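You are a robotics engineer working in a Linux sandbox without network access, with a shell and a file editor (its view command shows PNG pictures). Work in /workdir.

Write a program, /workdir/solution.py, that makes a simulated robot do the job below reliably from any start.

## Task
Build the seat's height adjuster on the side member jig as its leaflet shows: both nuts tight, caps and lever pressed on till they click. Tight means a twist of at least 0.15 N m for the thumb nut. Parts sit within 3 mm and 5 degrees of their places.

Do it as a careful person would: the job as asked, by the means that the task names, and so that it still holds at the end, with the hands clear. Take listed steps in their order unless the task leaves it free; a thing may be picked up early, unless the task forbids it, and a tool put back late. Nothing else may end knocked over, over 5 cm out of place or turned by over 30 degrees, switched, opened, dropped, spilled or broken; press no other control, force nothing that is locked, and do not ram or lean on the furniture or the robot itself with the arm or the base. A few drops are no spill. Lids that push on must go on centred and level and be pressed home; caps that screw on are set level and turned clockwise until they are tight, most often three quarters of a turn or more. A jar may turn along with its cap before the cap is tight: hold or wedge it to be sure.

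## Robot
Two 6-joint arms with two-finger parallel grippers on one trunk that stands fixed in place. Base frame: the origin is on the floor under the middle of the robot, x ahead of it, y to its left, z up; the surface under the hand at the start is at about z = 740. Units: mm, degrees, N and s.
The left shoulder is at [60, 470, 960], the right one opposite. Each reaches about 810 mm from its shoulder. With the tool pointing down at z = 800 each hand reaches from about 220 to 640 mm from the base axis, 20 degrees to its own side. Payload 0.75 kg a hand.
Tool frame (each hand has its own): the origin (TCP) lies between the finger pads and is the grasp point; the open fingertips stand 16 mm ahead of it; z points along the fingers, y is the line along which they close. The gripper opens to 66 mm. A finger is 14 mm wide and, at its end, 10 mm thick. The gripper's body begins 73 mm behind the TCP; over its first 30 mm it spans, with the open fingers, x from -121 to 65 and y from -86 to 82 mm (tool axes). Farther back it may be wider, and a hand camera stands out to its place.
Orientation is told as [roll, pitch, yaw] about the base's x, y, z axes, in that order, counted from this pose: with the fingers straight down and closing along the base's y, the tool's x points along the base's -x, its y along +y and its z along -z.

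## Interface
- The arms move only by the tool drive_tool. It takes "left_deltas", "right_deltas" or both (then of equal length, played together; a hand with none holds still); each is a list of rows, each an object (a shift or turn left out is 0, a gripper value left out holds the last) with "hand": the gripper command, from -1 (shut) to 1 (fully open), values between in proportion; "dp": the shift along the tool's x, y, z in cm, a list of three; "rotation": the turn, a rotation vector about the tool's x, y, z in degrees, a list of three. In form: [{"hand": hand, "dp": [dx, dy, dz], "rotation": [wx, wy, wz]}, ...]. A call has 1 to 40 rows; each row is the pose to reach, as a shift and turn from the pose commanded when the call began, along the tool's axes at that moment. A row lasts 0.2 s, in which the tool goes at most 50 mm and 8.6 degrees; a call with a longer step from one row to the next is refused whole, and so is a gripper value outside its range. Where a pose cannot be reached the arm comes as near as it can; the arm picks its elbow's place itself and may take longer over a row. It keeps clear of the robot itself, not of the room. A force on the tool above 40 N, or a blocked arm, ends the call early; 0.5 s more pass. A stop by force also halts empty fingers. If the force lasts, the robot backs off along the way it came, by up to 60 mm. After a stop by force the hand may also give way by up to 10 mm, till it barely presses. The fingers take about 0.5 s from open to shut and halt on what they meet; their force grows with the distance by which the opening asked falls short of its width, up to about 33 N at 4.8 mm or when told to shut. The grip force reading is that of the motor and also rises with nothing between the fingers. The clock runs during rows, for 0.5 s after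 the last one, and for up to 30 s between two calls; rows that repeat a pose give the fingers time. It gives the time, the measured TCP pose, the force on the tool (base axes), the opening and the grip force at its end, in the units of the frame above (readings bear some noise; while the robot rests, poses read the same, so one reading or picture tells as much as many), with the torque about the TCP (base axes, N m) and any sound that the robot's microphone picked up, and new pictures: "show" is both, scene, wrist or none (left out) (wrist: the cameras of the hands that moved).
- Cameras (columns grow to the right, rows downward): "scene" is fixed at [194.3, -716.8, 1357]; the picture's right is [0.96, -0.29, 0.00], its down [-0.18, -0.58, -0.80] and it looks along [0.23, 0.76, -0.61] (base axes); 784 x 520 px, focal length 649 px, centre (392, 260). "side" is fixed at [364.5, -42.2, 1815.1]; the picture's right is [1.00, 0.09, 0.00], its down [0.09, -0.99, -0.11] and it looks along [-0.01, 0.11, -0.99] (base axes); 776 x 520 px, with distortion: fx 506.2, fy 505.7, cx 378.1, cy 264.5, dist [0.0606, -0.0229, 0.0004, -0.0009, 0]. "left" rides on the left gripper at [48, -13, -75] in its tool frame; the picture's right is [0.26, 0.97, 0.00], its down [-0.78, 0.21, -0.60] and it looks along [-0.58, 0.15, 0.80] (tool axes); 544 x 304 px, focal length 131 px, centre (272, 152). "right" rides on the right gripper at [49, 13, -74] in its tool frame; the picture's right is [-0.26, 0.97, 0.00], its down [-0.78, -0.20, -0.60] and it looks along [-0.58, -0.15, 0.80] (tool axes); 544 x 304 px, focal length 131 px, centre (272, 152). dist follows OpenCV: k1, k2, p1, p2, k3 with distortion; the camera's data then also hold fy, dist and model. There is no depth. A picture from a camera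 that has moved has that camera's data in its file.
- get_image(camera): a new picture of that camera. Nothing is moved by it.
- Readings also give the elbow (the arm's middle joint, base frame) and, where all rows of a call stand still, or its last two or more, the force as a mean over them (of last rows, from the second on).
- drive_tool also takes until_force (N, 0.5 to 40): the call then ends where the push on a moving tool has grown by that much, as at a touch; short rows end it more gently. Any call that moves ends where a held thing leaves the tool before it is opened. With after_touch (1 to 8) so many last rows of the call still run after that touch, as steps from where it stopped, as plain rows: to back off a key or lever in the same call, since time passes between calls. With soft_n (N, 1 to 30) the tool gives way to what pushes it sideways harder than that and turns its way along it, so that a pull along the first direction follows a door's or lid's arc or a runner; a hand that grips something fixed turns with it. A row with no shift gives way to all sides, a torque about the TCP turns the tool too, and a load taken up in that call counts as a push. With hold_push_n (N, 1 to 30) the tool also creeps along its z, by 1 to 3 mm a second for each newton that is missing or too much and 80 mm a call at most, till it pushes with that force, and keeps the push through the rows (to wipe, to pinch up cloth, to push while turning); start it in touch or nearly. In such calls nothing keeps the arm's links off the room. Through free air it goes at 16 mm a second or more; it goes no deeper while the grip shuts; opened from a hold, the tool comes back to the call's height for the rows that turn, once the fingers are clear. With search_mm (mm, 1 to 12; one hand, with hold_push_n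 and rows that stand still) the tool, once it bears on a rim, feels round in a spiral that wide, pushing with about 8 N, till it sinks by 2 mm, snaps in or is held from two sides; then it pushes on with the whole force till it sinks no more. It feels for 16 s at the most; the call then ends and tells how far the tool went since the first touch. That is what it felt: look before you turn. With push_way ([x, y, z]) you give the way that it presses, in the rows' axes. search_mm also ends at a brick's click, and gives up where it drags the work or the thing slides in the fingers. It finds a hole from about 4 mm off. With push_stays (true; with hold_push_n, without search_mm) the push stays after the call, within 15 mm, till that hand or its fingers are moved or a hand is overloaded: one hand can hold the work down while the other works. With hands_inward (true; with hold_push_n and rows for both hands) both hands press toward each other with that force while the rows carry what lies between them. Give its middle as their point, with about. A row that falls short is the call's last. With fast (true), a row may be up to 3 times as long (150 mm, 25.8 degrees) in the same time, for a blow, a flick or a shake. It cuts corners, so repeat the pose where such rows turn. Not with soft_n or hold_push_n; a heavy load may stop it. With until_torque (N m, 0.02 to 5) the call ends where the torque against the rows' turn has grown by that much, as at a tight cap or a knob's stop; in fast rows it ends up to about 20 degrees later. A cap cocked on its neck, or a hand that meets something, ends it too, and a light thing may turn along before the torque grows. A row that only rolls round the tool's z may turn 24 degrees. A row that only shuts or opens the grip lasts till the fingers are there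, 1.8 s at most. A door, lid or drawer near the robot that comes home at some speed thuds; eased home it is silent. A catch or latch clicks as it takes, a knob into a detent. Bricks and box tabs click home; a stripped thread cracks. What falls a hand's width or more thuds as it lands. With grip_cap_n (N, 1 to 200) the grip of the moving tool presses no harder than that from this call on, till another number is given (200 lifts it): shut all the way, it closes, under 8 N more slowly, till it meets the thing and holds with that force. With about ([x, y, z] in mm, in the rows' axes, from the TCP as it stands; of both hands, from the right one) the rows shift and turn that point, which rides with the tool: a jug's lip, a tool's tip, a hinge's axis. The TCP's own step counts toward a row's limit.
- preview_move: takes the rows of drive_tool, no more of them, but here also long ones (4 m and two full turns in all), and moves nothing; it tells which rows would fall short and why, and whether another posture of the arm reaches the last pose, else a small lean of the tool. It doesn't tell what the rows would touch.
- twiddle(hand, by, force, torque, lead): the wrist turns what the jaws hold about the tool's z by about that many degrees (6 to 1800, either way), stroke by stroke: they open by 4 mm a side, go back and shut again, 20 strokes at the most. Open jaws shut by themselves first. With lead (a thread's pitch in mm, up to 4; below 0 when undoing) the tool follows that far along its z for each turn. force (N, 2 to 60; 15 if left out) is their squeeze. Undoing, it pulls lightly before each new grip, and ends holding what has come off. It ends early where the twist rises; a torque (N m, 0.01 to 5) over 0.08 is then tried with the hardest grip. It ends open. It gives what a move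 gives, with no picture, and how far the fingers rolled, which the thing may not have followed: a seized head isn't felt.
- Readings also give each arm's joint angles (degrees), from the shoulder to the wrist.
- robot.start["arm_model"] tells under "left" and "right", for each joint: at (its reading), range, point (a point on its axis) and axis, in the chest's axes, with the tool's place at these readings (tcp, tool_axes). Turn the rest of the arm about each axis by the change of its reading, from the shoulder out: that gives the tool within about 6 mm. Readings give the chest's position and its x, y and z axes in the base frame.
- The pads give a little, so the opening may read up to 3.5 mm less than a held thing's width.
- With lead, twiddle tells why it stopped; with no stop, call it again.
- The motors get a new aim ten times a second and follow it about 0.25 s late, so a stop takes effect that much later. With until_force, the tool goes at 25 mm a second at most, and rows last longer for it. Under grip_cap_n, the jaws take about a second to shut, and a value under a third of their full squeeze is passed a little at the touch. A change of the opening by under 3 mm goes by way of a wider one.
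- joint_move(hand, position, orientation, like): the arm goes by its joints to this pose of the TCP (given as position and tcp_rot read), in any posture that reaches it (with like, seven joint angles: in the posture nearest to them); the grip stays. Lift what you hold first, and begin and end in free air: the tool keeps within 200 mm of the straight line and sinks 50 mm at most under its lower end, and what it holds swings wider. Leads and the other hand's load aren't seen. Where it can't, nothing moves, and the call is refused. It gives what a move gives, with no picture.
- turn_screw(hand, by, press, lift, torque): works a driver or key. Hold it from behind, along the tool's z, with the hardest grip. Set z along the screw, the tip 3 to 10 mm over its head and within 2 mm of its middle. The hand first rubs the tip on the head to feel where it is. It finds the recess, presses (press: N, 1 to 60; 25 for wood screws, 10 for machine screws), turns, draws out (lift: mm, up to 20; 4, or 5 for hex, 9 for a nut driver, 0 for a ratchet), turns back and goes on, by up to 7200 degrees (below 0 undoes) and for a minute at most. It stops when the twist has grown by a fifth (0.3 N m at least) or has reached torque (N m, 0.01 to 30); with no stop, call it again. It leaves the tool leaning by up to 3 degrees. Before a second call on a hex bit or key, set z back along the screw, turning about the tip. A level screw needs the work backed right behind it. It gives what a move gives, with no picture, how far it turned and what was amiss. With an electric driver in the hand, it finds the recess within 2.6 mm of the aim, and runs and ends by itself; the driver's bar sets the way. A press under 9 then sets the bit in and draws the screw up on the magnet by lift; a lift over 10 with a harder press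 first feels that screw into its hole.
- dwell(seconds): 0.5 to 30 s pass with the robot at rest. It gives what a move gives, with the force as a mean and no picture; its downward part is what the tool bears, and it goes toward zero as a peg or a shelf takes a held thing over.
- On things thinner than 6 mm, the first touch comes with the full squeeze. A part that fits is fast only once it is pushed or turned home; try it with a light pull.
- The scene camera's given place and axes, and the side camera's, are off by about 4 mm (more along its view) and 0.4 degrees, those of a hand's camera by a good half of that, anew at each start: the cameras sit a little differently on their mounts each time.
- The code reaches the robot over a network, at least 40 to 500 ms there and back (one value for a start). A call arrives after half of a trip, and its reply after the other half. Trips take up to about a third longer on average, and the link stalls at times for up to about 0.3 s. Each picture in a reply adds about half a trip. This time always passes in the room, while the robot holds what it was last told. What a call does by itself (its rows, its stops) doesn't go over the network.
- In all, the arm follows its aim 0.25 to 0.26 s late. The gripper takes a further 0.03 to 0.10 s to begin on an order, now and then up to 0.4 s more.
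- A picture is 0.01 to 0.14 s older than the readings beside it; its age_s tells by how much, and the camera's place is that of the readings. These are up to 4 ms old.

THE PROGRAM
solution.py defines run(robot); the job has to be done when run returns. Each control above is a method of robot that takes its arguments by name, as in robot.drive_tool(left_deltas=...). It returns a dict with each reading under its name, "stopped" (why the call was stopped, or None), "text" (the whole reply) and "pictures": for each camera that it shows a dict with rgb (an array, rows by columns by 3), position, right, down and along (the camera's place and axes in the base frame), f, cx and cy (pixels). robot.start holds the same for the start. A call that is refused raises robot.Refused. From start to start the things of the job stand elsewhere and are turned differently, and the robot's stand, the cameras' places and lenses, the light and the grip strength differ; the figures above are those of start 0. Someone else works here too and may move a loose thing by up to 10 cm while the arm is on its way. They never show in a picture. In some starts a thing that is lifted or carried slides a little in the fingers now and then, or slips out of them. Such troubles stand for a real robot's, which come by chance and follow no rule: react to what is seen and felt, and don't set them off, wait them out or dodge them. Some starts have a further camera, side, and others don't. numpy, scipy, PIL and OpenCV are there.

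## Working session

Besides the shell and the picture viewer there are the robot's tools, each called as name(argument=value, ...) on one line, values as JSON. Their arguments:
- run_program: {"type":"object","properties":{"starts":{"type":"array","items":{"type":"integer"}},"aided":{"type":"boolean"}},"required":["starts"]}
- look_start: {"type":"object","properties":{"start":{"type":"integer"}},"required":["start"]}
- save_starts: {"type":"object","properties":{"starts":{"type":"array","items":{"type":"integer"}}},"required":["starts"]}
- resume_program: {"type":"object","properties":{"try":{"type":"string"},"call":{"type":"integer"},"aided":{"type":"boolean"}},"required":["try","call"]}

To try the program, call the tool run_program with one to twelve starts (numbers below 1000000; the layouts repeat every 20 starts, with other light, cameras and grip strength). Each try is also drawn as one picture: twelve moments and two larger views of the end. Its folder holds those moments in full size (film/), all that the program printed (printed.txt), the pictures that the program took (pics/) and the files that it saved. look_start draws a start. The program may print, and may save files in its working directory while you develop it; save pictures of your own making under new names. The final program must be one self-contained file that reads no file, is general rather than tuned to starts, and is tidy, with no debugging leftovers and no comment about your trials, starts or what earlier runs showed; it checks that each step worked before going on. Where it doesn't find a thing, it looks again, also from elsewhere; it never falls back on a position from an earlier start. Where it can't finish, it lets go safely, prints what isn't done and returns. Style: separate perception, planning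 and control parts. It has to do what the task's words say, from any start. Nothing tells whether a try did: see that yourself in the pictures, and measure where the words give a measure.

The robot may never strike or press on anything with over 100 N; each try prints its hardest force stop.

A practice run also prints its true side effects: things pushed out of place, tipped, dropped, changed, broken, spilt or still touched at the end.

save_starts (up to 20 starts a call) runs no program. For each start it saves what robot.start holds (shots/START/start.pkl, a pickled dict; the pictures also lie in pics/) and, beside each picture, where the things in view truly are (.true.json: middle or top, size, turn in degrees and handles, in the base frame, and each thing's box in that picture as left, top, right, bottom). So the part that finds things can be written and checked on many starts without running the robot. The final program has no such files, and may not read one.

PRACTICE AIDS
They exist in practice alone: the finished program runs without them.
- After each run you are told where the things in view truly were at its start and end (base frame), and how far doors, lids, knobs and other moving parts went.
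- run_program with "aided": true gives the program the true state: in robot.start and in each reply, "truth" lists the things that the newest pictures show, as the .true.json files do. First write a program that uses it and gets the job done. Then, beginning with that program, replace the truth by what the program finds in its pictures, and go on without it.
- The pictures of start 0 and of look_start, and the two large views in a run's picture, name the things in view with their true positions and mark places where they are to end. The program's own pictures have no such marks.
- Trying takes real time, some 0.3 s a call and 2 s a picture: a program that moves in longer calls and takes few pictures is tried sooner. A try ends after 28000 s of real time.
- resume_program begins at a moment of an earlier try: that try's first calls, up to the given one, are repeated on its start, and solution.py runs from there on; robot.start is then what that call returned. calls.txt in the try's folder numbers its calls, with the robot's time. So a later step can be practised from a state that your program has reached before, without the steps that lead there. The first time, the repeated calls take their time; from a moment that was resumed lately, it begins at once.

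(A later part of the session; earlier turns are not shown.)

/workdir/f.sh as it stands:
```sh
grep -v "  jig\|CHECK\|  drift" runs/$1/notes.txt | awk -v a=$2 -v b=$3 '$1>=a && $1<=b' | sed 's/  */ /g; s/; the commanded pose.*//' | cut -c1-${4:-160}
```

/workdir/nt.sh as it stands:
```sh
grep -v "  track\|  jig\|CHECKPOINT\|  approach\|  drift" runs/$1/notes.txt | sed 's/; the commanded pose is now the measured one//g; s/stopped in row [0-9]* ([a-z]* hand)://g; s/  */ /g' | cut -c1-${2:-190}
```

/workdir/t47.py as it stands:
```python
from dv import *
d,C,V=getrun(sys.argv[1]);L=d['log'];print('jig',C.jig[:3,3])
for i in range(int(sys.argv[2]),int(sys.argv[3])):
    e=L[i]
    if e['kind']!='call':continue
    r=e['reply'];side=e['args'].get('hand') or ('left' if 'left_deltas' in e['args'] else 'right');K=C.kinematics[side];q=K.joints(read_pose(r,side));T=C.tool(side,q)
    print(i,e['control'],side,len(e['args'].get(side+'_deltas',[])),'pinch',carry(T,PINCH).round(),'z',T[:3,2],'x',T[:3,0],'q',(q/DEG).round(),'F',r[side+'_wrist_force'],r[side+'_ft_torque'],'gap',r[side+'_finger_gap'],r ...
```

run_program(starts=[403,415,406,414,419,412,401,416,418,410])

```text
start 403: the program ran to its end; ended at 392 s after 246 calls; force stops 0; side effects: none; picture: runs/036_start403/film.png
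truly, at the start (base frame, mm): pivot bush middle [301.0, 160.0, 745.0], turned -123.0 degrees; pivot bush middle [540.0, 305.0, 745.0], turned 58.0 degrees; front link middle [591.0, 198.0, 755.0], turned -92.0 degrees; toothed link middle [581.0, 19.0, 755.0], turned -92.0 degrees; ratchet unit middle [591.0, -206.0, 760.0], turned -105.0 degrees; retaining cap middle [432.0, 283.0, 747.0], turned 2.0 degrees; retaining cap middle [409.0, 227.0, 747.0], turned -66.0 degrees; retaining cap middle [489.0, 212.0, 747.0], turned -87.0 degrees; retaining cap middle [361.0, 172.0, 747.0], turned -148.0 degrees; thumb nut middle [407.0, -356.0, 748.0], turned 166.0 degrees; thumb nut middle [318.0, -416.0, 748.0], turned 131.0 degrees; height lever middle [601.0, -323.0, 748.0], turned -172.0 degrees; hub cap middle [369.0, -309.0, 747.0], turned -3.0 degrees; link pad middle [586.0, 101.0, 746.0], turned -92.0 degrees
truly, at the end (base frame, mm): pivot bush middle [450.0, -125.0, 771.0], turned -146.0 degrees; pivot bush middle [450.0, 75.0, 771.0], turned 52.0 degrees; front link middle [402.0, 61.0, 771.0], turned 18.0 degrees; toothed link middle [407.0, -118.0, 771.0], turned -162.0 degrees; ratchet unit middle [591.0, -206.0, 760.0], turned -105.0 degrees; retaining cap middle [432.0, 283.0, 747.0], turned 2.0 degrees; retaining cap middle [409.0, 227.0, 747.0], turned -66.0 degrees; retaining cap middle [489.0, 212.0, 747.0], turned -87.0 degrees; retaining cap middle [361.0, 172.0, 747.0], turned -148.0 degrees; thumb nut middle [407.0, -356.0, 748.0], turned 166.0 degrees; thumb nut middle [318.0, -416.0, 748.0], turned 131.0 degrees; height lever middle [601.0, -323.0, 748.0], turned -172.0 degrees; hub cap middle [369.0, -309.0, 747.0], turned -3.0 degrees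; knurled nut middle [595.0, -520.0, 748.0], turned 90.0 degrees; gearbox cover middle [599.0, -610.0, 748.0], turned -90.0 degrees; gear middle [430.0, -780.0, 754.0], turned 90.0 degrees
bush on the front pivot: the pivot bush is not where it was
Not done: cap on the rear pivot, cap on the front pivot, cap on the rear rail pin, cap on the front rail pin, ratchet unit, nut on the far stud, nut on the near stud, lever, hub cap

start 415: the program ran to its end; ended at 410 s after 240 calls; force stops 0; side effects: none; picture: runs/036_start415/film.png
truly, at the start (base frame, mm): pivot bush middle [318.0, 170.0, 745.0], turned -65.0 degrees; pivot bush middle [317.0, 111.0, 745.0], turned 104.0 degrees; front link middle [613.0, 221.0, 755.0], turned -94.0 degrees; toothed link middle [598.0, 41.0, 755.0], turned -94.0 degrees; ratchet unit middle [604.0, -116.0, 760.0], turned -90.0 degrees; retaining cap middle [458.0, 336.0, 747.0], turned -44.0 degrees; retaining cap middle [380.0, 232.0, 747.0], turned -23.0 degrees; retaining cap middle [471.0, 190.0, 747.0], turned -85.0 degrees; retaining cap middle [310.0, 268.0, 747.0], turned -70.0 degrees; thumb nut middle [312.0, -139.0, 748.0], turned -67.0 degrees; thumb nut middle [335.0, -204.0, 748.0], turned 85.0 degrees; height lever middle [526.0, -212.0, 748.0], turned -17.0 degrees; hub cap middle [348.0, -287.0, 747.0], turned -107.0 degrees; link pad middle [605.0, 124.0, 746.0], turned -94.0 degrees
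truly, at the end (base frame, mm): pivot bush middle [450.0, 126.0, 771.0], turned -67.0 degrees; pivot bush middle [450.0, -74.0, 771.0], turned 62.0 degrees; front link middle [402.0, 111.0, 771.0], turned -162.0 degrees; toothed link middle [406.0, -68.0, 771.0], turned -162.0 degrees; ratchet unit middle [604.0, -116.0, 760.0], turned -90.0 degrees; retaining cap middle [458.0, 336.0, 747.0], turned -44.0 degrees; retaining cap middle [380.0, 232.0, 747.0], turned -23.0 degrees; retaining cap middle [471.0, 190.0, 747.0], turned -85.0 degrees; retaining cap middle [310.0, 268.0, 747.0], turned -70.0 degrees; thumb nut middle [312.0, -139.0, 748.0], turned -67.0 degrees; thumb nut middle [335.0, -204.0, 748.0], turned 85.0 degrees; height lever middle [526.0, -212.0, 748.0], turned -17.0 degrees; hub cap middle [348.0, -287.0, 747.0], turned -107.0 degrees; knurled nut middle [595.0, -470.0, 748.0], turned 90.0 degrees; gear middle [430.0, -730.0, 754.0], turned 90.0 degrees; gearbox cover middle [599.0, -560.0, 748.0], turned -90.0 degrees
bush on the front pivot: the pivot bush is not where it was
toothed link: the right arm was stopped: stopped (right hand): the held thing left the tool; the commanded pose is now the measured one
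Not done: cap on the rear pivot, cap on the front pivot, cap on the rear rail pin, cap on the front rail pin, ratchet unit, nut on the far stud, nut on the near stud, lever, hub cap

start 406: the program ran to its end; ended at 387 s after 211 calls; force stops 0; side effects: none; picture: runs/036_start406/film.png
truly, at the start (base frame, mm): pivot bush middle [351.0, 237.0, 745.0], turned -26.0 degrees; pivot bush middle [505.0, 400.0, 745.0], turned 173.0 degrees; front link middle [536.0, 268.0, 755.0], turned -84.0 degrees; toothed link middle [554.0, 89.0, 755.0], turned -84.0 degrees; ratchet unit middle [542.0, -55.0, 760.0], turned -98.0 degrees; retaining cap middle [403.0, 355.0, 747.0], turned 98.0 degrees; retaining cap middle [418.0, 284.0, 747.0], turned 123.0 degrees; retaining cap middle [285.0, 252.0, 747.0], turned -116.0 degrees; retaining cap middle [278.0, 342.0, 747.0], turned -68.0 degrees; thumb nut middle [475.0, -118.0, 748.0], turned -72.0 degrees; thumb nut middle [442.0, -192.0, 748.0], turned -179.0 degrees; height lever middle [352.0, -200.0, 748.0], turned -121.0 degrees; hub cap middle [532.0, -258.0, 747.0], turned 132.0 degrees; link pad middle [547.0, 171.0, 746.0], turned -84.0 degrees; height adjuster leaflet middle [744.0, 117.0, 873.0], turned -97.0 degrees
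truly, at the end (base frame, mm): pivot bush middle [400.0, -24.0, 771.0], turned 11.0 degrees; pivot bush middle [400.0, 175.0, 771.0], turned 23.0 degrees; front link middle [353.0, 159.0, 771.0], turned 17.0 degrees; toothed link middle [356.0, -18.0, 771.0], turned -162.0 degrees; ratchet unit middle [542.0, -55.0, 760.0], turned -98.0 degrees; retaining cap middle [403.0, 355.0, 747.0], turned 98.0 degrees; retaining cap middle [418.0, 284.0, 747.0], turned 123.0 degrees; retaining cap middle [285.0, 252.0, 747.0], turned -116.0 degrees; retaining cap middle [278.0, 342.0, 747.0], turned -68.0 degrees; thumb nut middle [475.0, -118.0, 748.0], turned -72.0 degrees; thumb nut middle [442.0, -192.0, 748.0], turned -179.0 degrees; height lever middle [352.0, -200.0, 748.0], turned -121.0 degrees; hub cap middle [532.0, -258.0, 747.0], turned 132.0 degrees; gear middle [380.0, -680.0, 754.0], turned 90.0 degrees; knurled nut middle [545.0, -420.0, 748.0], turned 90.0 degrees; gearbox cover middle [549.0, -510.0, 748.0], turned -90.0 degrees
Not done: cap on the rear pivot, cap on the front pivot, cap on the rear rail pin, cap on the front rail pin, ratchet unit, nut on the far stud, nut on the near stud, lever, hub cap

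start 414: the program ran to its end; ended at 368 s after 188 calls; force stops 0; side effects: none; picture: runs/036_start414/film.png
truly, at the start (base frame, mm): pivot bush middle [322.0, 355.0, 745.0], turned 87.0 degrees; pivot bush middle [347.0, 219.0, 745.0], turned -7.0 degrees; front link middle [612.0, 265.0, 755.0], turned -89.0 degrees; toothed link middle [613.0, 85.0, 755.0], turned -89.0 degrees; ratchet unit middle [625.0, -100.0, 760.0], turned 164.0 degrees; retaining cap middle [349.0, 284.0, 747.0], turned -90.0 degrees; retaining cap middle [444.0, 238.0, 747.0], turned 8.0 degrees; retaining cap middle [308.0, 25.0, 747.0], turned 66.0 degrees; retaining cap middle [493.0, 248.0, 747.0], turned -103.0 degrees; thumb nut middle [296.0, -121.0, 748.0], turned 133.0 degrees; thumb nut middle [331.0, -380.0, 748.0], turned -75.0 degrees; height lever middle [407.0, -242.0, 748.0], turned -155.0 degrees; hub cap middle [544.0, -283.0, 747.0], turned -59.0 degrees; link pad middle [613.0, 168.0, 746.0], turned -89.0 degrees
truly, at the end (base frame, mm): pivot bush middle [450.0, 125.0, 771.0], turned 119.0 degrees; pivot bush middle [450.0, -75.0, 771.0], turned -157.0 degrees; front link middle [402.0, 111.0, 771.0], turned 18.0 degrees; toothed link middle [407.0, -69.0, 771.0], turned -163.0 degrees; ratchet unit middle [625.0, -100.0, 760.0], turned 164.0 degrees; retaining cap middle [349.0, 284.0, 747.0], turned -90.0 degrees; retaining cap middle [444.0, 238.0, 747.0], turned 8.0 degrees; retaining cap middle [308.0, 25.0, 747.0], turned 66.0 degrees; retaining cap middle [493.0, 248.0, 747.0], turned -103.0 degrees; thumb nut middle [296.0, -121.0, 748.0], turned 133.0 degrees; thumb nut middle [331.0, -380.0, 748.0], turned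 -75.0 degrees; height lever middle [407.0, -242.0, 748.0], turned -155.0 degrees; hub cap middle [544.0, -283.0, 747.0], turned -59.0 degrees; knurled nut middle [595.0, -470.0, 748.0], turned 90.0 degrees; gear middle [430.0, -730.0, 754.0], turned 90.0 degrees; gearbox cover middle [599.0, -560.0, 748.0], turned -90.0 degrees
bush on the rear pivot: the pivot bush is not where it was
Not done: cap on the rear pivot, cap on the front pivot, cap on the rear rail pin, cap on the front rail pin, ratchet unit, nut on the far stud, nut on the near stud, lever, hub cap

start 419: the program ran to its end; ended at 483 s after 270 calls; force stops 0; side effects: none; picture: runs/036_start419/film.png
truly, at the start (base frame, mm): pivot bush middle [429.0, 133.0, 745.0], turned 88.0 degrees; pivot bush middle [439.0, 277.0, 745.0], turned 111.0 degrees; front link middle [559.0, 178.0, 755.0], turned -92.0 degrees; toothed link middle [552.0, -2.0, 755.0], turned -92.0 degrees; ratchet unit middle [532.0, -144.0, 760.0], turned -75.0 degrees; retaining cap middle [512.0, 292.0, 747.0], turned -105.0 degrees; retaining cap middle [321.0, 175.0, 747.0], turned 168.0 degrees; retaining cap middle [273.0, 143.0, 747.0], turned -6.0 degrees; retaining cap middle [408.0, 212.0, 747.0], turned -160.0 degrees; thumb nut middle [269.0, -3.0, 748.0], turned 95.0 degrees; thumb nut middle [344.0, -439.0, 748.0], turned 4.0 degrees; height lever middle [445.0, -281.0, 748.0], turned 13.0 degrees; hub cap middle [281.0, -218.0, 747.0], turned 173.0 degrees; link pad middle [556.0, 81.0, 746.0], turned -92.0 degrees
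truly, at the end (base frame, mm): pivot bush middle [400.0, -124.0, 771.0], turned 73.0 degrees; pivot bush middle [400.0, 75.0, 771.0], turned 51.0 degrees; front link middle [352.0, 60.0, 771.0], turned 18.0 degrees; toothed link middle [356.0, -118.0, 771.0], turned -162.0 degrees; ratchet unit middle [532.0, -144.0, 760.0], turned -75.0 degrees; retaining cap middle [512.0, 292.0, 747.0], turned -105.0 degrees; retaining cap middle [321.0, 175.0, 747.0], turned 168.0 degrees; retaining cap middle [273.0, 143.0, 747.0], turned -6.0 degrees; retaining cap middle [408.0, 212.0, 747.0], turned -160.0 degrees; thumb nut middle [269.0, -3.0, 748.0], turned 95.0 degrees; thumb nut middle [344.0, -439.0, 748.0], turned 4.0 degrees; height lever middle [445.0, -281.0, 748.0], turned 13.0 degrees; hub cap middle [281.0, -218.0, 747.0], turned 173.0 degrees; knurled nut middle [545.0, -520.0, 748.0], turned 90.0 degrees; gearbox cover middle [549.0, -610.0, 748.0], turned -90.0 degrees; gear middle [380.0, -780.0, 754.0], turned 90.0 degrees
toothed link: the left arm was stopped: stopped in row 9 (left hand): the held thing left the tool; the commanded pose is now the measured one
Not done: cap on the rear pivot, cap on the front pivot, cap on the rear rail pin, cap on the front rail pin, ratchet unit, nut on the far stud, nut on the near stud, lever, hub cap

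start 412: the program ran to its end; ended at 919 s after 579 calls; force stops 0; side effects: none; picture: runs/036_start412/film.png
truly, at the start (base frame, mm): pivot bush middle [294.0, 201.0, 745.0], turned 8.0 degrees; pivot bush middle [265.0, -113.0, 745.0], turned 84.0 degrees; front link middle [501.0, 131.0, 755.0], turned -79.0 degrees; toothed link middle [535.0, -45.0, 755.0], turned -79.0 degrees; ratchet unit middle [548.0, -220.0, 760.0], turned -96.0 degrees; retaining cap middle [302.0, 138.0, 747.0], turned -103.0 degrees; retaining cap middle [289.0, 48.0, 747.0], turned 19.0 degrees; retaining cap middle [335.0, 50.0, 747.0], turned 104.0 degrees; retaining cap middle [368.0, 194.0, 747.0], turned -167.0 degrees; thumb nut middle [399.0, -531.0, 748.0], turned -75.0 degrees; thumb nut middle [341.0, -431.0, 748.0], turned 45.0 degrees; height lever middle [517.0, -337.0, 748.0], turned -24.0 degrees; hub cap middle [253.0, -323.0, 747.0], turned 29.0 degrees; link pad middle [520.0, 36.0, 746.0], turned -79.0 degrees; knurled nut middle [545.0, -620.0, 748.0], turned 90.0 degrees; height adjuster leaflet middle [745.0, -138.0, 873.0], turned -84.0 degrees
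truly, at the end (base frame, mm): pivot bush middle [294.0, 201.0, 745.0], turned 8.0 degrees; pivot bush middle [420.0, -193.0, 771.0], turned 68.0 degrees; front link middle [501.0, 131.0, 755.0], turned -79.0 degrees; toothed link middle [535.0, -45.0, 755.0], turned -79.0 degrees; ratchet unit middle [548.0, -220.0, 760.0], turned -96.0 degrees; retaining cap middle [302.0, 138.0, 747.0], turned -103.0 degrees; retaining cap middle [289.0, 48.0, 747.0], turned 19.0 degrees; retaining cap middle [335.0, 50.0, 747.0], turned 104.0 degrees; retaining cap middle [368.0, 194.0, 747.0], turned -167.0 degrees; thumb nut middle [399.0, -531.0, 748.0], turned -75.0 degrees; thumb nut middle [341.0, -431.0, 748.0], turned 45.0 degrees; height lever middle [517.0, -337.0, 748.0], turned -24.0 degrees; hub cap middle [253.0, -323.0, 747.0], turned 29.0 degrees; knurled nut middle [545.0, -620.0, 748.0], turned 90.0 degrees; orange work shirt middle [517.0, 680.0, 742.0]; gearbox cover middle [549.0, -710.0, 748.0], turned -90.0 degrees
bush on the rear pivot: the pivot bush seems to lie askew
bush on the rear pivot: the fingers missed the pivot bush
bush on the rear pivot: the fingers missed the pivot bush
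bush on the rear pivot: the fingers missed the pivot bush
bush on the rear pivot: the bush on the rear pivot would not go on
bush on the rear pivot: the pivot bush is not where it was
bush on the rear pivot: the fingers missed the pivot bush
bush on the rear pivot: the bush on the rear pivot would not go on
bush on the rear pivot: the pivot bush is not where it was
bush on the rear pivot: the fingers missed the pivot bush
bush on the rear pivot: the bush on the rear pivot would not go on
bush on the rear pivot: the pivot bush is not where it was
Not done: bush on the rear pivot, bush on the front pivot, toothed link, front link, cap on the rear pivot, cap on the front pivot, cap on the rear rail pin, cap on the front rail pin, ratchet unit, nut on the far stud, nut on the near stud, lever, hub cap

start 401: the program ran to its end; ended at 312 s after 194 calls; force stops 0; side effects: none; picture: runs/036_start401/film.png
truly, at the start (base frame, mm): pivot bush middle [417.0, 341.0, 745.0], turned -165.0 degrees; pivot bush middle [482.0, 386.0, 745.0], turned 24.0 degrees; front link middle [617.0, 307.0, 755.0], turned -90.0 degrees; toothed link middle [617.0, 127.0, 755.0], turned -90.0 degrees; ratchet unit middle [529.0, -92.0, 760.0], turned -95.0 degrees; retaining cap middle [329.0, 363.0, 747.0], turned -148.0 degrees; retaining cap middle [335.0, 299.0, 747.0], turned -137.0 degrees; retaining cap middle [478.0, 302.0, 747.0], turned -151.0 degrees; retaining cap middle [364.0, 449.0, 747.0], turned -82.0 degrees; thumb nut middle [465.0, -242.0, 748.0], turned 85.0 degrees; thumb nut middle [394.0, -60.0, 748.0], turned 17.0 degrees; height lever middle [396.0, -182.0, 748.0], turned -12.0 degrees; hub cap middle [348.0, -79.0, 747.0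], turned 151.0 degrees; knurled nut middle [595.0, -370.0, 748.0], turned 90.0 degrees
truly, at the end (base frame, mm): pivot bush middle [450.0, 225.0, 771.0], turned 179.0 degrees; pivot bush middle [450.0, 26.0, 771.0], turned 22.0 degrees; front link middle [402.0, 210.0, 771.0], turned -162.0 degrees; toothed link middle [406.0, 32.0, 771.0], turned -162.0 degrees; ratchet unit middle [529.0, -92.0, 760.0], turned -95.0 degrees; retaining cap middle [329.0, 363.0, 747.0], turned -148.0 degrees; retaining cap middle [335.0, 299.0, 747.0], turned -137.0 degrees; retaining cap middle [478.0, 302.0, 747.0], turned -151.0 degrees; retaining cap middle [364.0, 449.0, 747.0], turned -82.0 degrees; thumb nut middle [465.0, -242.0, 748.0], turned 85.0 degrees; thumb nut middle [394.0, -60.0, 748.0], turned 17.0 degrees; height lever middle [396.0, -182.0, 748.0], turned -12.0 degrees; hub cap middle [348.0, -79.0, 747.0], turned 151.0 degrees; gear middle [430.0, -630.0, 754.0], turned 90.0 degrees; stripped gear middle [506.0, -630.0, 754.0], turned 90.0 degrees; gearbox cover middle [599.0, -460.0, 748.0], turned -90.0 degrees
Not done: cap on the rear pivot, cap on the front pivot, cap on the rear rail pin, cap on the front rail pin, ratchet unit, nut on the far stud, nut on the near stud, lever, hub cap

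start 416: the program ran to its end; ended at 627 s after 361 calls; force stops 0; side effects: none; picture: runs/036_start416/film.png
truly, at the start (base frame, mm): pivot bush middle [315.0, 124.0, 745.0], turned 29.0 degrees; pivot bush middle [308.0, 202.0, 745.0], turned 135.0 degrees; front link middle [574.0, 269.0, 755.0], turned -83.0 degrees; toothed link middle [595.0, 91.0, 755.0], turned -83.0 degrees; ratchet unit middle [580.0, -197.0, 760.0], turned 114.0 degrees; retaining cap middle [435.0, 223.0, 747.0], turned 93.0 degrees; retaining cap middle [413.0, 326.0, 747.0], turned 114.0 degrees; retaining cap middle [326.0, 291.0, 747.0], turned -45.0 degrees; retaining cap middle [364.0, 240.0, 747.0], turned 119.0 degrees; thumb nut middle [293.0, -55.0, 748.0], turned -10.0 degrees; thumb nut middle [308.0, -217.0, 748.0], turned 110.0 degrees; height lever middle [439.0, -327.0, 748.0], turned -89.0 degrees; hub cap middle [344.0, -333.0, 747.0], turned 29.0 degrees; link pad middle [586.0, 173.0, 746.0], turned -83.0 degrees
truly, at the end (base frame, mm): pivot bush middle [450.0, 125.0, 771.0], turned -19.0 degrees; pivot bush middle [450.0, -74.0, 771.0], turned 1.0 degrees; front link middle [403.0, 110.0, 771.0], turned 17.0 degrees; toothed link middle [406.0, -68.0, 771.0], turned -162.0 degrees; ratchet unit middle [580.0, -197.0, 760.0], turned 114.0 degrees; retaining cap middle [435.0, 223.0, 747.0], turned 93.0 degrees; retaining cap middle [413.0, 326.0, 747.0], turned 114.0 degrees; retaining cap middle [326.0, 291.0, 747.0], turned -45.0 degrees; retaining cap middle [364.0, 240.0, 747.0], turned 119.0 degrees; thumb nut middle [293.0, -55.0, 748.0], turned -10.0 degrees; thumb nut middle [308.0, -217.0, 748.0], turned 110.0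 degrees; height lever middle [439.0, -327.0, 748.0], turned -89.0 degrees; hub cap middle [344.0, -333.0, 747.0], turned 29.0 degrees; knurled nut middle [595.0, -470.0, 748.0], turned 90.0 degrees; gearbox cover middle [599.0, -560.0, 748.0], turned -90.0 degrees; gear middle [430.0, -730.0, 754.0], turned 90.0 degrees
toothed link: something has come in the way of the toothed link
toothed link: the right hand did not get to its place
toothed link: the right hand did not get to its place
toothed link: the right hand did not get to its place
toothed link: the left arm was stopped: stopped in row 9 (left hand): the held thing left the tool; the commanded pose is now the measured one
Not done: cap on the rear pivot, cap on the front pivot, cap on the rear rail pin, cap on the front rail pin, ratchet unit, nut on the far stud, nut on the near stud, lever, hub cap

start 418: the program ran to its end; ended at 333 s after 155 calls; force stops 0; side effects: none; picture: runs/036_start418/film.png
truly, at the start (base frame, mm): pivot bush middle [476.0, 292.0, 745.0], turned -90.0 degrees; pivot bush middle [477.0, 235.0, 745.0], turned 90.0 degrees; front link middle [597.0, 259.0, 755.0], turned -85.0 degrees; toothed link middle [611.0, 80.0, 755.0], turned -85.0 degrees; ratchet unit middle [461.0, -365.0, 760.0], turned 174.0 degrees; retaining cap middle [389.0, 313.0, 747.0], turned -27.0 degrees; retaining cap middle [298.0, 47.0, 747.0], turned -38.0 degrees; retaining cap middle [527.0, -125.0, 747.0], turned -106.0 degrees; retaining cap middle [429.0, 199.0, 747.0], turned -156.0 degrees; thumb nut middle [650.0, -155.0, 748.0], turned -71.0 degrees; thumb nut middle [291.0, 0.0, 748.0], turned 103.0 degrees; height lever middle [454.0, -230.0, 748.0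], turned 161.0 degrees; hub cap middle [336.0, -302.0, 747.0], turned 103.0 degrees; link pad middle [605.0, 163.0, 746.0], turned -85.0 degrees
truly, at the end (base frame, mm): pivot bush middle [450.0, 125.0, 771.0], turned -108.0 degrees; pivot bush middle [450.0, -75.0, 771.0], turned 163.0 degrees; front link middle [597.0, 259.0, 755.0], turned -85.0 degrees; toothed link middle [611.0, 80.0, 755.0], turned -85.0 degrees; ratchet unit middle [461.0, -365.0, 760.0], turned 174.0 degrees; retaining cap middle [389.0, 313.0, 747.0], turned -27.0 degrees; retaining cap middle [298.0, 47.0, 747.0], turned -38.0 degrees; retaining cap middle [527.0, -125.0, 747.0], turned -106.0 degrees; retaining cap middle [429.0, 199.0, 747.0], turned -156.0 degrees; thumb nut middle [650.0, -155.0, 748.0], turned -71.0 degrees; thumb nut middle [291.0, 0.0, 748.0], turned 103.0 degrees; height lever middle [454.0, -230.0, 748.0], turned 161.0 degrees; hub cap middle [336.0, -302.0, 747.0], turned 103.0 degrees; knurled nut middle [595.0, -470.0, 748.0], turned 90.0 degrees; gearbox cover middle [599.0, -560.0, 748.0], turned -90.0 degrees; gear middle [430.0, -730.0, 754.0], turned 90.0 degrees
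toothed link: no grasp takes the toothed link to its place
toothed link: no grasp takes the toothed link to its place
toothed link: no grasp takes the toothed link to its place
toothed link: no grasp takes the toothed link to its place
toothed link: no grasp takes the toothed link to its place
toothed link: no grasp takes the toothed link to its place
toothed link: no grasp takes the toothed link to its place
toothed link: no grasp takes the toothed link to its place
toothed link: no grasp takes the toothed link to its place
toothed link: no grasp takes the toothed link to its place
toothed link: no grasp takes the toothed link to its place
toothed link: no grasp takes the toothed link to its place
Not done: toothed link, front link, cap on the rear pivot, cap on the front pivot, cap on the rear rail pin, cap on the front rail pin, ratchet unit, nut on the far stud, nut on the near stud, lever, hub cap

start 410: the program ran to its end; ended at 333 s after 193 calls; force stops 0; side effects: none; picture: runs/036_start410/film.png
truly, at the start (base frame, mm): pivot bush middle [293.0, 217.0, 745.0], turned 139.0 degrees; pivot bush middle [363.0, 298.0, 745.0], turned -109.0 degrees; front link middle [540.0, 168.0, 755.0], turned -91.0 degrees; toothed link middle [536.0, -12.0, 755.0], turned -91.0 degrees; ratchet unit middle [550.0, -170.0, 760.0], turned -84.0 degrees; retaining cap middle [370.0, 227.0, 747.0], turned -63.0 degrees; retaining cap middle [303.0, 287.0, 747.0], turned -99.0 degrees; retaining cap middle [386.0, 148.0, 747.0], turned 124.0 degrees; retaining cap middle [274.0, 153.0, 747.0], turned -2.0 degrees; thumb nut middle [279.0, -296.0, 748.0], turned 32.0 degrees; thumb nut middle [356.0, -364.0, 748.0], turned 23.0 degrees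; height lever middle [525.0, -355.0, 748.0], turned 111.0 degrees; hub cap middle [409.0, -314.0, 747.0], turned -115.0 degrees; link pad middle [539.0, 71.0, 746.0], turned -91.0 degrees
truly, at the end (base frame, mm): pivot bush middle [400.0, -125.0, 771.0], turned 110.0 degrees; pivot bush middle [400.0, 75.0, 771.0], turned -68.0 degrees; front link middle [353.0, 60.0, 771.0], turned 18.0 degrees; toothed link middle [356.0, -119.0, 771.0], turned -163.0 degrees; ratchet unit middle [550.0, -170.0, 760.0], turned -84.0 degrees; retaining cap middle [370.0, 227.0, 747.0], turned -63.0 degrees; retaining cap middle [303.0, 287.0, 747.0], turned -99.0 degrees; retaining cap middle [386.0, 148.0, 747.0], turned 124.0 degrees; retaining cap middle [274.0, 153.0, 747.0], turned -2.0 degrees; thumb nut middle [279.0, -296.0, 748.0], turned 32.0 degrees; thumb nut middle [356.0, -364.0, 748.0], turned 23.0 degrees; height lever middle [525.0, -355.0, 748.0], turned 111.0 degrees; hub cap middle [409.0, -314.0, 747.0], turned -115.0 degrees; knurled nut middle [545.0, -520.0, 748.0], turned 90.0 degrees; gearbox cover middle [549.0, -610.0, 748.0], turned -90.0 degrees; gear middle [380.0, -780.0, 754.0], turned 90.0 degrees
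Not done: cap on the rear pivot, cap on the front pivot, cap on the rear rail pin, cap on the front rail pin, ratchet unit, nut on the far stud, nut on the near stud, lever, hub cap
```

```bash
cd /workdir && for s in 403 415 406 414 419 401 416 418 410; do echo == $s; sh nt.sh 036_start$s 150 | grep "link\|TROUBLE\|slid\|SLID" | grep -v SEATED | uniq -f1 | head -16; done
```

```text
== 403
61 SLID? 0.84 0.41 0.87 [-1.54 -0.4 -0.99 -1.45 -1.25 0. ]
89 TROUBLE the pivot bush is not where it was 184.2
115 toothed link left cost 20.32 tilt 30.0 True [579.73 20.66 751.95] w 35.5 False slide
124 slid [-0.64 0.1 -0.02 -0.2 -0.21 0.33] [ 9.5 -9.2 -4.9]
126 toothed link left cost 15.11 tilt 30.0 True [550.85 28.6 751.95] w 22.0 False 
143 toothed link right cost 3.67 tilt 18.0 False [446.3 -7.79 766. ] w 22.0 False 
191 front link left cost 2.64 tilt 12.0 False [584.44 200.92 751.37] w 22.0 False 
== 415
67 TROUBLE the pivot bush is not where it was 152.9
93 toothed link left cost 23.57 tilt 30.0 True [599.47 40.25 751.95] w 35.5 False slide
108 slid [-0.5 0.92 -0.24 -0.05 -0.27 -0.04] [12.3 -9.8 -5.5]
110 toothed link left cost 18.52 tilt 40.0 True [571.81 49.62 751.95] w 22.0 False 
126 toothed link right cost 2.29 tilt 15.0 False [464.77 -63.55 766. ] w 22.0 False 
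164 TROUBLE the right arm was stopped: stopped (right hand): the held thing left the tool 301.7
171 toothed link right cost 0.25 tilt 0.0 False [405.24 -67.31 771.22] w 22.0 False 
202 front link left cost 5.36 tilt 16.0 False [613.02 218.32 751.77] w 22.0 False 
== 406
55 SLID? 0.73 0.54 0.66 [ 5.72 1.3 4.9 0.35 -20.38 0.13]
92 toothed link left cost 13.22 tilt 24.0 True [557.78 88.37 752.06] w 22.0 False 
106 toothed link right cost 2.31 tilt 15.0 False [416.65 -12.34 766. ] w 22.0 False 
158 front link left cost 0.04 tilt 0.0 False [539.28 267. 751.7 ] w 22.0 False 
== 414
45 TROUBLE the pivot bush is not where it was 119.4
92 toothed link left cost 21.76 tilt 24.0 True [615.29 85.44 752.03] w 35.5 False slide
105 slid [ 0.05 -0.21 0.38 0.1 -0.11 0.14] [ 14.8 -10.5 -6.3]
107 toothed link left cost 17.19 tilt 35.0 True [586.06 91.46 752.02] w 22.0 False 
121 toothed link right cost 2.31 tilt 15.0 False [465.89 -62.18 766. ] w 22.0 False 
157 front link left cost 3.09 tilt 12.0 False [614.22 264.35 752.03] w 22.0 False 
== 419
57 SLID? 0.95 0.76 0.81 [-1.32 0.11 0.23 -0.52 12.43 0.04]
110 toothed link left cost 18.02 tilt 30.0 True [553.09 -0.18 752.2 ] w 35.5 False slide
119 slid [-0.69 0.49 -0.65 -0.2 0.1 0.21] [ 10.2 -11.1 -6.1]
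121 toothed link left cost 12.98 tilt 24.0 True [524.45 7.51 752.2 ] w 22.0 False 
134 TROUBLE the left arm was stopped: the held thing left the tool 289.4
139 toothed link left cost 12.8 tilt 24.0 True [524.05 7.96 752.01] w 22.0 False 
156 toothed link right cost 2.41 tilt 3.0 False [397.9 -51.04 766. ] w 22.0 False 
202 front link left cost 1.38 tilt 9.0 False [557.48 180.32 751.75] w 22.0 False 
== 401
88 toothed link left cost 15.53 tilt 18.0 True [616.62 133.56 751.91] w 35.5 False slide
97 slid [-0.13 1.37 1.19 0.18 -0.09 0.01] [13.9 -9.1 -4.7]
99 toothed link left cost 11.7 tilt 24.0 True [588.69 139.83 751.91] w 22.0 False 
117 toothed link left cost 2.47 tilt 8.0 False [446.73 146.52 766. ] w 22.0 False 
157 front link left cost 1.8 tilt 8.0 False [614.07 312.01 752.07] w 22.0 False 
== 416
84 toothed link left cost 18.54 tilt 18.0 True [593.58 91.04 752.23] w 35.5 False slide
93 slid [-0.17 0.69 -0.24 -0.26 -0.03 0.31] [ 13.6 -10.5 -5.8]
95 toothed link left cost 14.53 tilt 24.0 True [564.56 94.26 752.23] w 22.0 False 
109 toothed link left cost 13.95 tilt 18.0 True [430.64 25.53 766. ] w 22.0 False 
123 toothed link right cost 5.53 tilt 18.0 False [430.08 25.59 766. ] w 22.0 False 
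130 TROUBLE something has come in the way of the toothed link 264.7
132 toothed link left cost 13.9 tilt 18.0 True [431.62 28.11 765.93] w 22.0 False 
147 toothed link left cost 13.95 tilt 18.0 True [430.64 25.1 766. ] w 22.0 False 
163 toothed link left cost 13.93 tilt 18.0 True [431.54 26.37 766. ] w 22.0 False 
177 toothed link right cost 6.7 tilt 16.0 False [430.33 26.45 766. ] w 22.0 False 
202 TROUBLE the right hand did not get to its place 375.4
204 toothed link right cost 8.02 tilt 12.0 False [431.79 26.45 766.06] w 22.0 False 
214 TROUBLE the right hand did not get to its place 401.7
216 toothed link right cost 8.02 tilt 12.0 False [431.72 26.61 766.16] w 22.0 False 
226 TROUBLE the right hand did not get to its place 419.7
228 toothed link left cost 15.5 tilt 12.0 True [431.72 26.67 766.1 ] w 22.0 False 
== 418
102 SLID? 0.95 0.72 0.83 [-0.97 -0.38 1.47 0.51 1.42 -0.03]
113 TROUBLE no grasp takes the toothed link to its place 226.4
115 TROUBLE no grasp takes the toothed link to its place 235.0
117 TROUBLE no grasp takes the toothed link to its place 243.2
119 TROUBLE no grasp takes the toothed link to its place 251.4
121 TROUBLE no grasp takes the toothed link to its place 259.6
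123 TROUBLE no grasp takes the toothed link to its place 268.1
125 TROUBLE no grasp takes the toothed link to its place 276.6
127 TROUBLE no grasp takes the toothed link to its place 285.4
129 TROUBLE no grasp takes the toothed link to its place 293.1
131 TROUBLE no grasp takes the toothed link to its place 301.1
133 TROUBLE no grasp takes the toothed link to its place 309.1
135 TROUBLE no grasp takes the toothed link to its place 317.3
137 GAVE UP the toothed link was given up
== 410
95 toothed link left cost 13.91 tilt 24.0 True [539.33 -13.65 752. ] w 35.5 False slide
109 slid [-1.08 1.04 -0.31 -0.34 0.09 0.38] [ 10.6 -12.3 -6.1]
111 toothed link right cost 9.31 tilt 19.64 False [502.33 -12.05 751.99] w 22.0 False 
149 front link left cost 0.87 tilt 9.0 False [539.78 167.67 751.77] w 22.0 False 
```

```bash
cd /workdir && sh f.sh 036_start412 36 150 170 | head -80; cat t18.py
```

```text
42 bush on the rear pivot right cost 0.76 tilt 8.0 False [ 262.96 -117.53 740. ] w 16.0 False 
44 track 43 pivot bush True 0.79 0.93 [ 0.37 0.57 -0.08] [ 0.01 -0. -0. ] z -0.08 gap 66.2
46 track 45 pivot bush True 0.76 0.89 [0.38 0.02 0.49] [ 0.01 0.01 -0. ] z 0.41 gap 31.0
48 approach 0 [-1.18 -0.64 -0.83] 1.34
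50 track 49 pivot bush True 0.81 0.5 [-0.11 -0.03 -0.05] [ 0.22 0.43 -0. ] z 0.36 gap 15.2
50 TROUBLE the pivot bush seems to lie askew 133.8
50 route [ 265. -115. 44.] [ 304. -114. 51.]
52 track 51 pivot bush True 0.79 0.5 [-0.12 -0.12 0.06] [ 0.4 0.21 -0. ] z 37.65 gap 15.2
56 bush on the rear pivot right cost 0.42 tilt 0.0 False [ 302.97 -113.01 766. ] w 16.0 False 
58 track 57 pivot bush True 0.55 0.9 [ 1.28 0.07 -0.03] [0.01 0.01 0. ] z 25.97 gap 66.1
61 track 60 pivot bush True 0.7 0.84 [-0.38 0.16 0.18] [ 0.01 -0. -0. ] z 26.15 gap 30.8
63 approach 0 [-0.33 -0.12 -0.16] 0.35
65 TROUBLE the fingers missed the pivot bush 163.4
67 bush on the rear pivot right cost 0.68 tilt 0.0 False [ 303.87 -112.78 766.15] w 16.0 False 
69 track 68 pivot bush True 0.63 0.9 [ 0.56 -0.32 -0.03] [ 0.02 0.01 -0. ] z 26.12 gap 66.0
71 track 70 pivot bush True 0.7 0.88 [-0.36 0.11 0.05] [ 0.01 0.01 -0. ] z 26.17 gap 30.9
73 approach 0 [1.22 0.33 0.33] 1.26
75 TROUBLE the fingers missed the pivot bush 181.6
77 bush on the rear pivot right cost 0.59 tilt 0.0 False [ 304.07 -112.99 766.17] w 16.0 False 
79 track 78 pivot bush True 0.62 0.9 [-0.81 0.56 0.02] [0.02 0. 0. ] z 26.19 gap 66.1
81 track 80 pivot bush True 0.75 0.9 [-0.26 -0.1 0.14] [ 0.02 -0.02 -0. ] z 26.32 gap 31.0
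83 approach 0 [-0.22 -0.49 -0.11] 0.54
85 TROUBLE the fingers missed the pivot bush 199.7
87 bush on the rear pivot right cost 0.98 tilt 9.0 False [ 303. -112.54 766.32] w 16.0 False 
91 track 90 pivot bush True 0.59 0.91 [-0.11 -0.19 0.1 ] [0.04 0.01 0. ] z 26.42 gap 66.2
94 track 93 pivot bush True 0.73 0.87 [-0.57 0.32 0.79] [0.06 0.02 0. ] z 27.22 gap 31.2
96 approach 0 [ 0.51 0.56 -0.46] 0.75
98 track 97 pivot bush True 0.71 0.37 [-0.21 0.05 0.04] [-0.07 -0.63 0. ] z 27.25 gap 14.6
98 route [ 302. -113. 51.] [ 329. -146. 81.] [ 356. -180. 82.] [ 388. -220. 63.] [ 396. -230. 66.]
101 track 100 pivot bush True 0.5 0.35 [-0.06 -0.08 0.02] [ 0.58 -0.2 -0. ] z 53.62 gap 14.0
101 SLID? 0.71 0.5 0.72 [-4.56 0.72 4.07 -0.32 7.03 0.03]
101 miss [-4.59 1.05 30.69 -0.19 7.29 0.01] held [ 5.05 0.8 16.27]
103 approach 0 [-0.55 0.58 -2.03] 0.8
105 approach 1 [-0.87 -1.77 -2.03] 1.97
107 approach 2 [-0.6 0.13 -1.83] 0.61
107 entry [ 0.6 -0.13 24.33]
109 in [ 5.88 3.83 23.74] [-5.2 -3.8 24.2]
111 track 110 pivot bush True 0.79 0.34 [ 0.14 -0.1 0.36] [1.24 0.21 0. ] z 51.82 gap 14.0
111 miss [ 5.74 -1.6 24.67 1.09 -1.86 0.02] held [ 4.82 0.71 15.96]
113 approach 0 [-0.46 -0.27 -1.68] 0.53
113 entry [ 0.46 0.27 24.18]
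115 in [ 7.25 4.84 23.87] [-6.4 -3.6 26.1]
117 track 116 pivot bush True 0.7 0.34 [ 0.04 -0.04 0.21] [ 0.59 -0.21 0. ] z 51.93 gap 14.0
117 miss [ 7.05 -0.6 25.01 0.09 -2.26 0. ] held [ 4.73 0.66 15.77]
119 approach 0 [-1.16 -1.57 -2.1 ] 1.95
121 approach 1 [-0.06 0.61 -2.02] 0.61
123 approach 2 [-0.53 -0.7 -1.9 ] 0.88
125 approach 3 [-0.9 0.24 -2. ] 0.93
127 approach 4 [-0.76 -0.91 -1.89] 1.19
129 approach 5 [ 0.35 0.11 -2. ] 0.36
129 entry [-1.1 -0.86 24.5 ]
131 in [ 5.35 4.12 24.38] [-6.3 -4.1 25.6]
133 track 132 pivot bush True 0.72 0.34 [-0.06 0.05 0.11] [ 0.52 -0.4 0. ] z 52.09 gap 14.0
133 miss [ 5.98 0.15 25.16 0.3 -2.93 0.01] held [ 4.76 0.71 15.65]
135 approach 0 [-0.71 -0.74 -2.03] 1.02
137 approach 1 [-0.75 -0.22 -2.02] 0.78
139 approach 2 [-0.8 0.05 -2.1 ] 0.8
141 approach 3 [-1.34 -0.62 -1.9 ] 1.47
143 approach 4 [-0.18 -0.04 -2. ] 0.18
143 entry [ 0.93 0.79 24.5 ]
145 in [ 7.18 6.07 24.28] [-4.3 -4.9 24.9]
147 track 146 pivot bush True 0.71 0.35 [ 0.05 -0.11 0.01] [ 0.75 -0.12 -0. ] z 52.11 gap 14.0
147 miss [ 8.79 -0.41 24.99 0.47 -2.74 0.01] held [ 4.71 0.61 15.65]
149 approach 0 [-0.58 -1.51 -1.84] 1.62
from dv import *
d,C,V=getrun(sys.argv[1]);lo,hi=int(sys.argv[2]),int(sys.argv[3]);ims=[]
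for i,v in V.items():
    if lo<=i<=hi:
        its=[((KINDS+(LYING_NUT,UPTURNED_NUT,HEELED_NUT))[k].shape,at) for k,at in v.e.get('parts',[])][-1:]
        u=v.pixels(carry(inverse(C.mount(v.side)),np.array([[0,0,25.]])))[0];r=int(sys.argv[4]) if len(sys.argv)>4 else 55
        im=draw(v,its,int(round(200/r)),(u[0]-r,u[1]-r,u[0]+r,u[1]+r*.6),gamma=.8).copy();cv2.putText(im,str(i),(5,20),0,.7,(0,255,0),2);ims.append(im)
n=3;ims=[cv2.resize(i,ims[0].shape[1::-1]) for i in ims];ims+=[0*ims[0]]*(-len(ims)%n)
cv2.imwrite('v/a.png',np.vstack([np.hstack(ims[i:i+n]) for i in range(0,len(ims),n)]))
```

```bash
cd /workdir && python3 t18.py 036_start412 43 101 45; python3 t47.py 036_start412 50 66 | cut -c1-220; sh f.sh 036_start412 0 42 170 | head
```

```text
jig [ 367.28 -144.35  740.07]
50 drive_tool right 9 pinch [ 304. -116.  782.] z [-0.13 -0.   -0.99] x [-0.99 -0.    0.13] q [53. 45. 83.  6. 56. 51.] F [-2.1, -3.0, 3.3] [-0.17, 0.2, 0.04] gap 15.2 None None
52 drive_tool right 3 pinch [ 305. -113.  774.] z [-0.13 -0.   -0.99] x [-0.99 -0.    0.13] q [54. 46. 83.  6. 55. 51.] F [-4.3, -8.3, 4.1] [-0.18, 0.14, 0.03] gap 15.2 None None
53 joint_move right 0 pinch [ 305. -113.  771.] z [-0.13 -0.   -0.99] x [-0.99 -0.    0.13] q [54. 46. 83.  6. 55. 51.] F [-5.9, -7.9, 4.8] [-0.18, 0.22, 0.06] gap 15.2 None None
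54 drive_tool right 1 pinch [ 306. -112.  770.] z [-0.12 -0.   -0.99] x [-0.99 -0.    0.12] q [54. 46. 83.  6. 54. 51.] F [-4.4, -5.9, 2.8] [0.07, -0.01, -0.01] gap 24.3 None None
55 drive_tool right 4 pinch [ 307. -111.  792.] z [-0.12 -0.   -0.99] x [-0.99 -0.01  0.12] q [54. 44. 82.  6. 57. 51.] F [1.2, 1.1, -5.7] [0.22, -0.13, -0.06] gap 24.3 None None
56 drive_tool right 17 pinch [318. -87. 832.] z [ 0.  0. -1.] x [-0.5  -0.87 -0.  ] q [57. 42. 77. -1. 60. -2.] F [-4.8, -8.5, 2.7] [-0.22, 0.12, 0.0] gap 66.1 None None
58 drive_tool right 6 pinch [ 305. -114.  784.] z [-0.  0. -1.] x [-0.5  -0.87  0.  ] q [56. 42. 87. -0. 50. -2.] F [1.1, 2.1, 4.1] [-0.19, 0.09, -0.04] gap 42.6 None None
59 dwell right 0 pinch [ 305. -115.  783.] z [-0. -0. -1.] x [-0.5  -0.87  0.  ] q [56. 42. 87. -1. 50. -2.] F [0.3, 0.4, 2.9] [-0.22, 0.17, -0.02] gap 30.8 None None
61 joint_move right 0 pinch [ 304. -112.  778.] z [ 0.  0. -1.] x [-0.5  -0.87 -0.  ] q [57. 43. 87. -1. 49. -2.] F [1.4, 2.0, 4.2] [-0.2, 0.14, -0.03] gap 30.8 None None
62 joint_move right 0 pinch [ 304. -113.  771.] z [ 0.  0. -1.] x [-0.5  -0.87 -0.  ] q [57. 44. 88. -1. 48. -2.] F [0.9, 2.1, 4.5] [-0.23, 0.1, 0.03] gap 30.8 None None
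63 drive_tool right 1 pinch [ 303. -114.  769.] z [-0. -0. -1.] x [-0.5  -0.87  0.01] q [57. 44. 88. -0. 48. -2.] F [-0.4, -2.0, 2.8] [-0.04, -0.04, 0.05] gap 22.0 None None
64 drive_tool right 1 pinch [ 303. -114.  768.] z [-0. -0. -1.] x [-0.5  -0.87  0.01] q [57. 44. 88. -0. 48. -2.] F [-1.7, -1.0, 3.8] [-0.05, -0.03, 0.04] gap 21.5 None None
65 drive_tool right 1 pinch [ 303. -114.  768.] z [-0.01 -0.   -1.  ] x [-0.5  -0.87  0.  ] q [57. 44. 88. -0. 48. -2.] F [-1.5, -0.7, 2.4] [-0.01, -0.05, 0.02] gap 30.4 None None
42 bush on the rear pivot right cost 0.76 tilt 8.0 False [ 262.96 -117.53 740. ] w 16.0 False 
```

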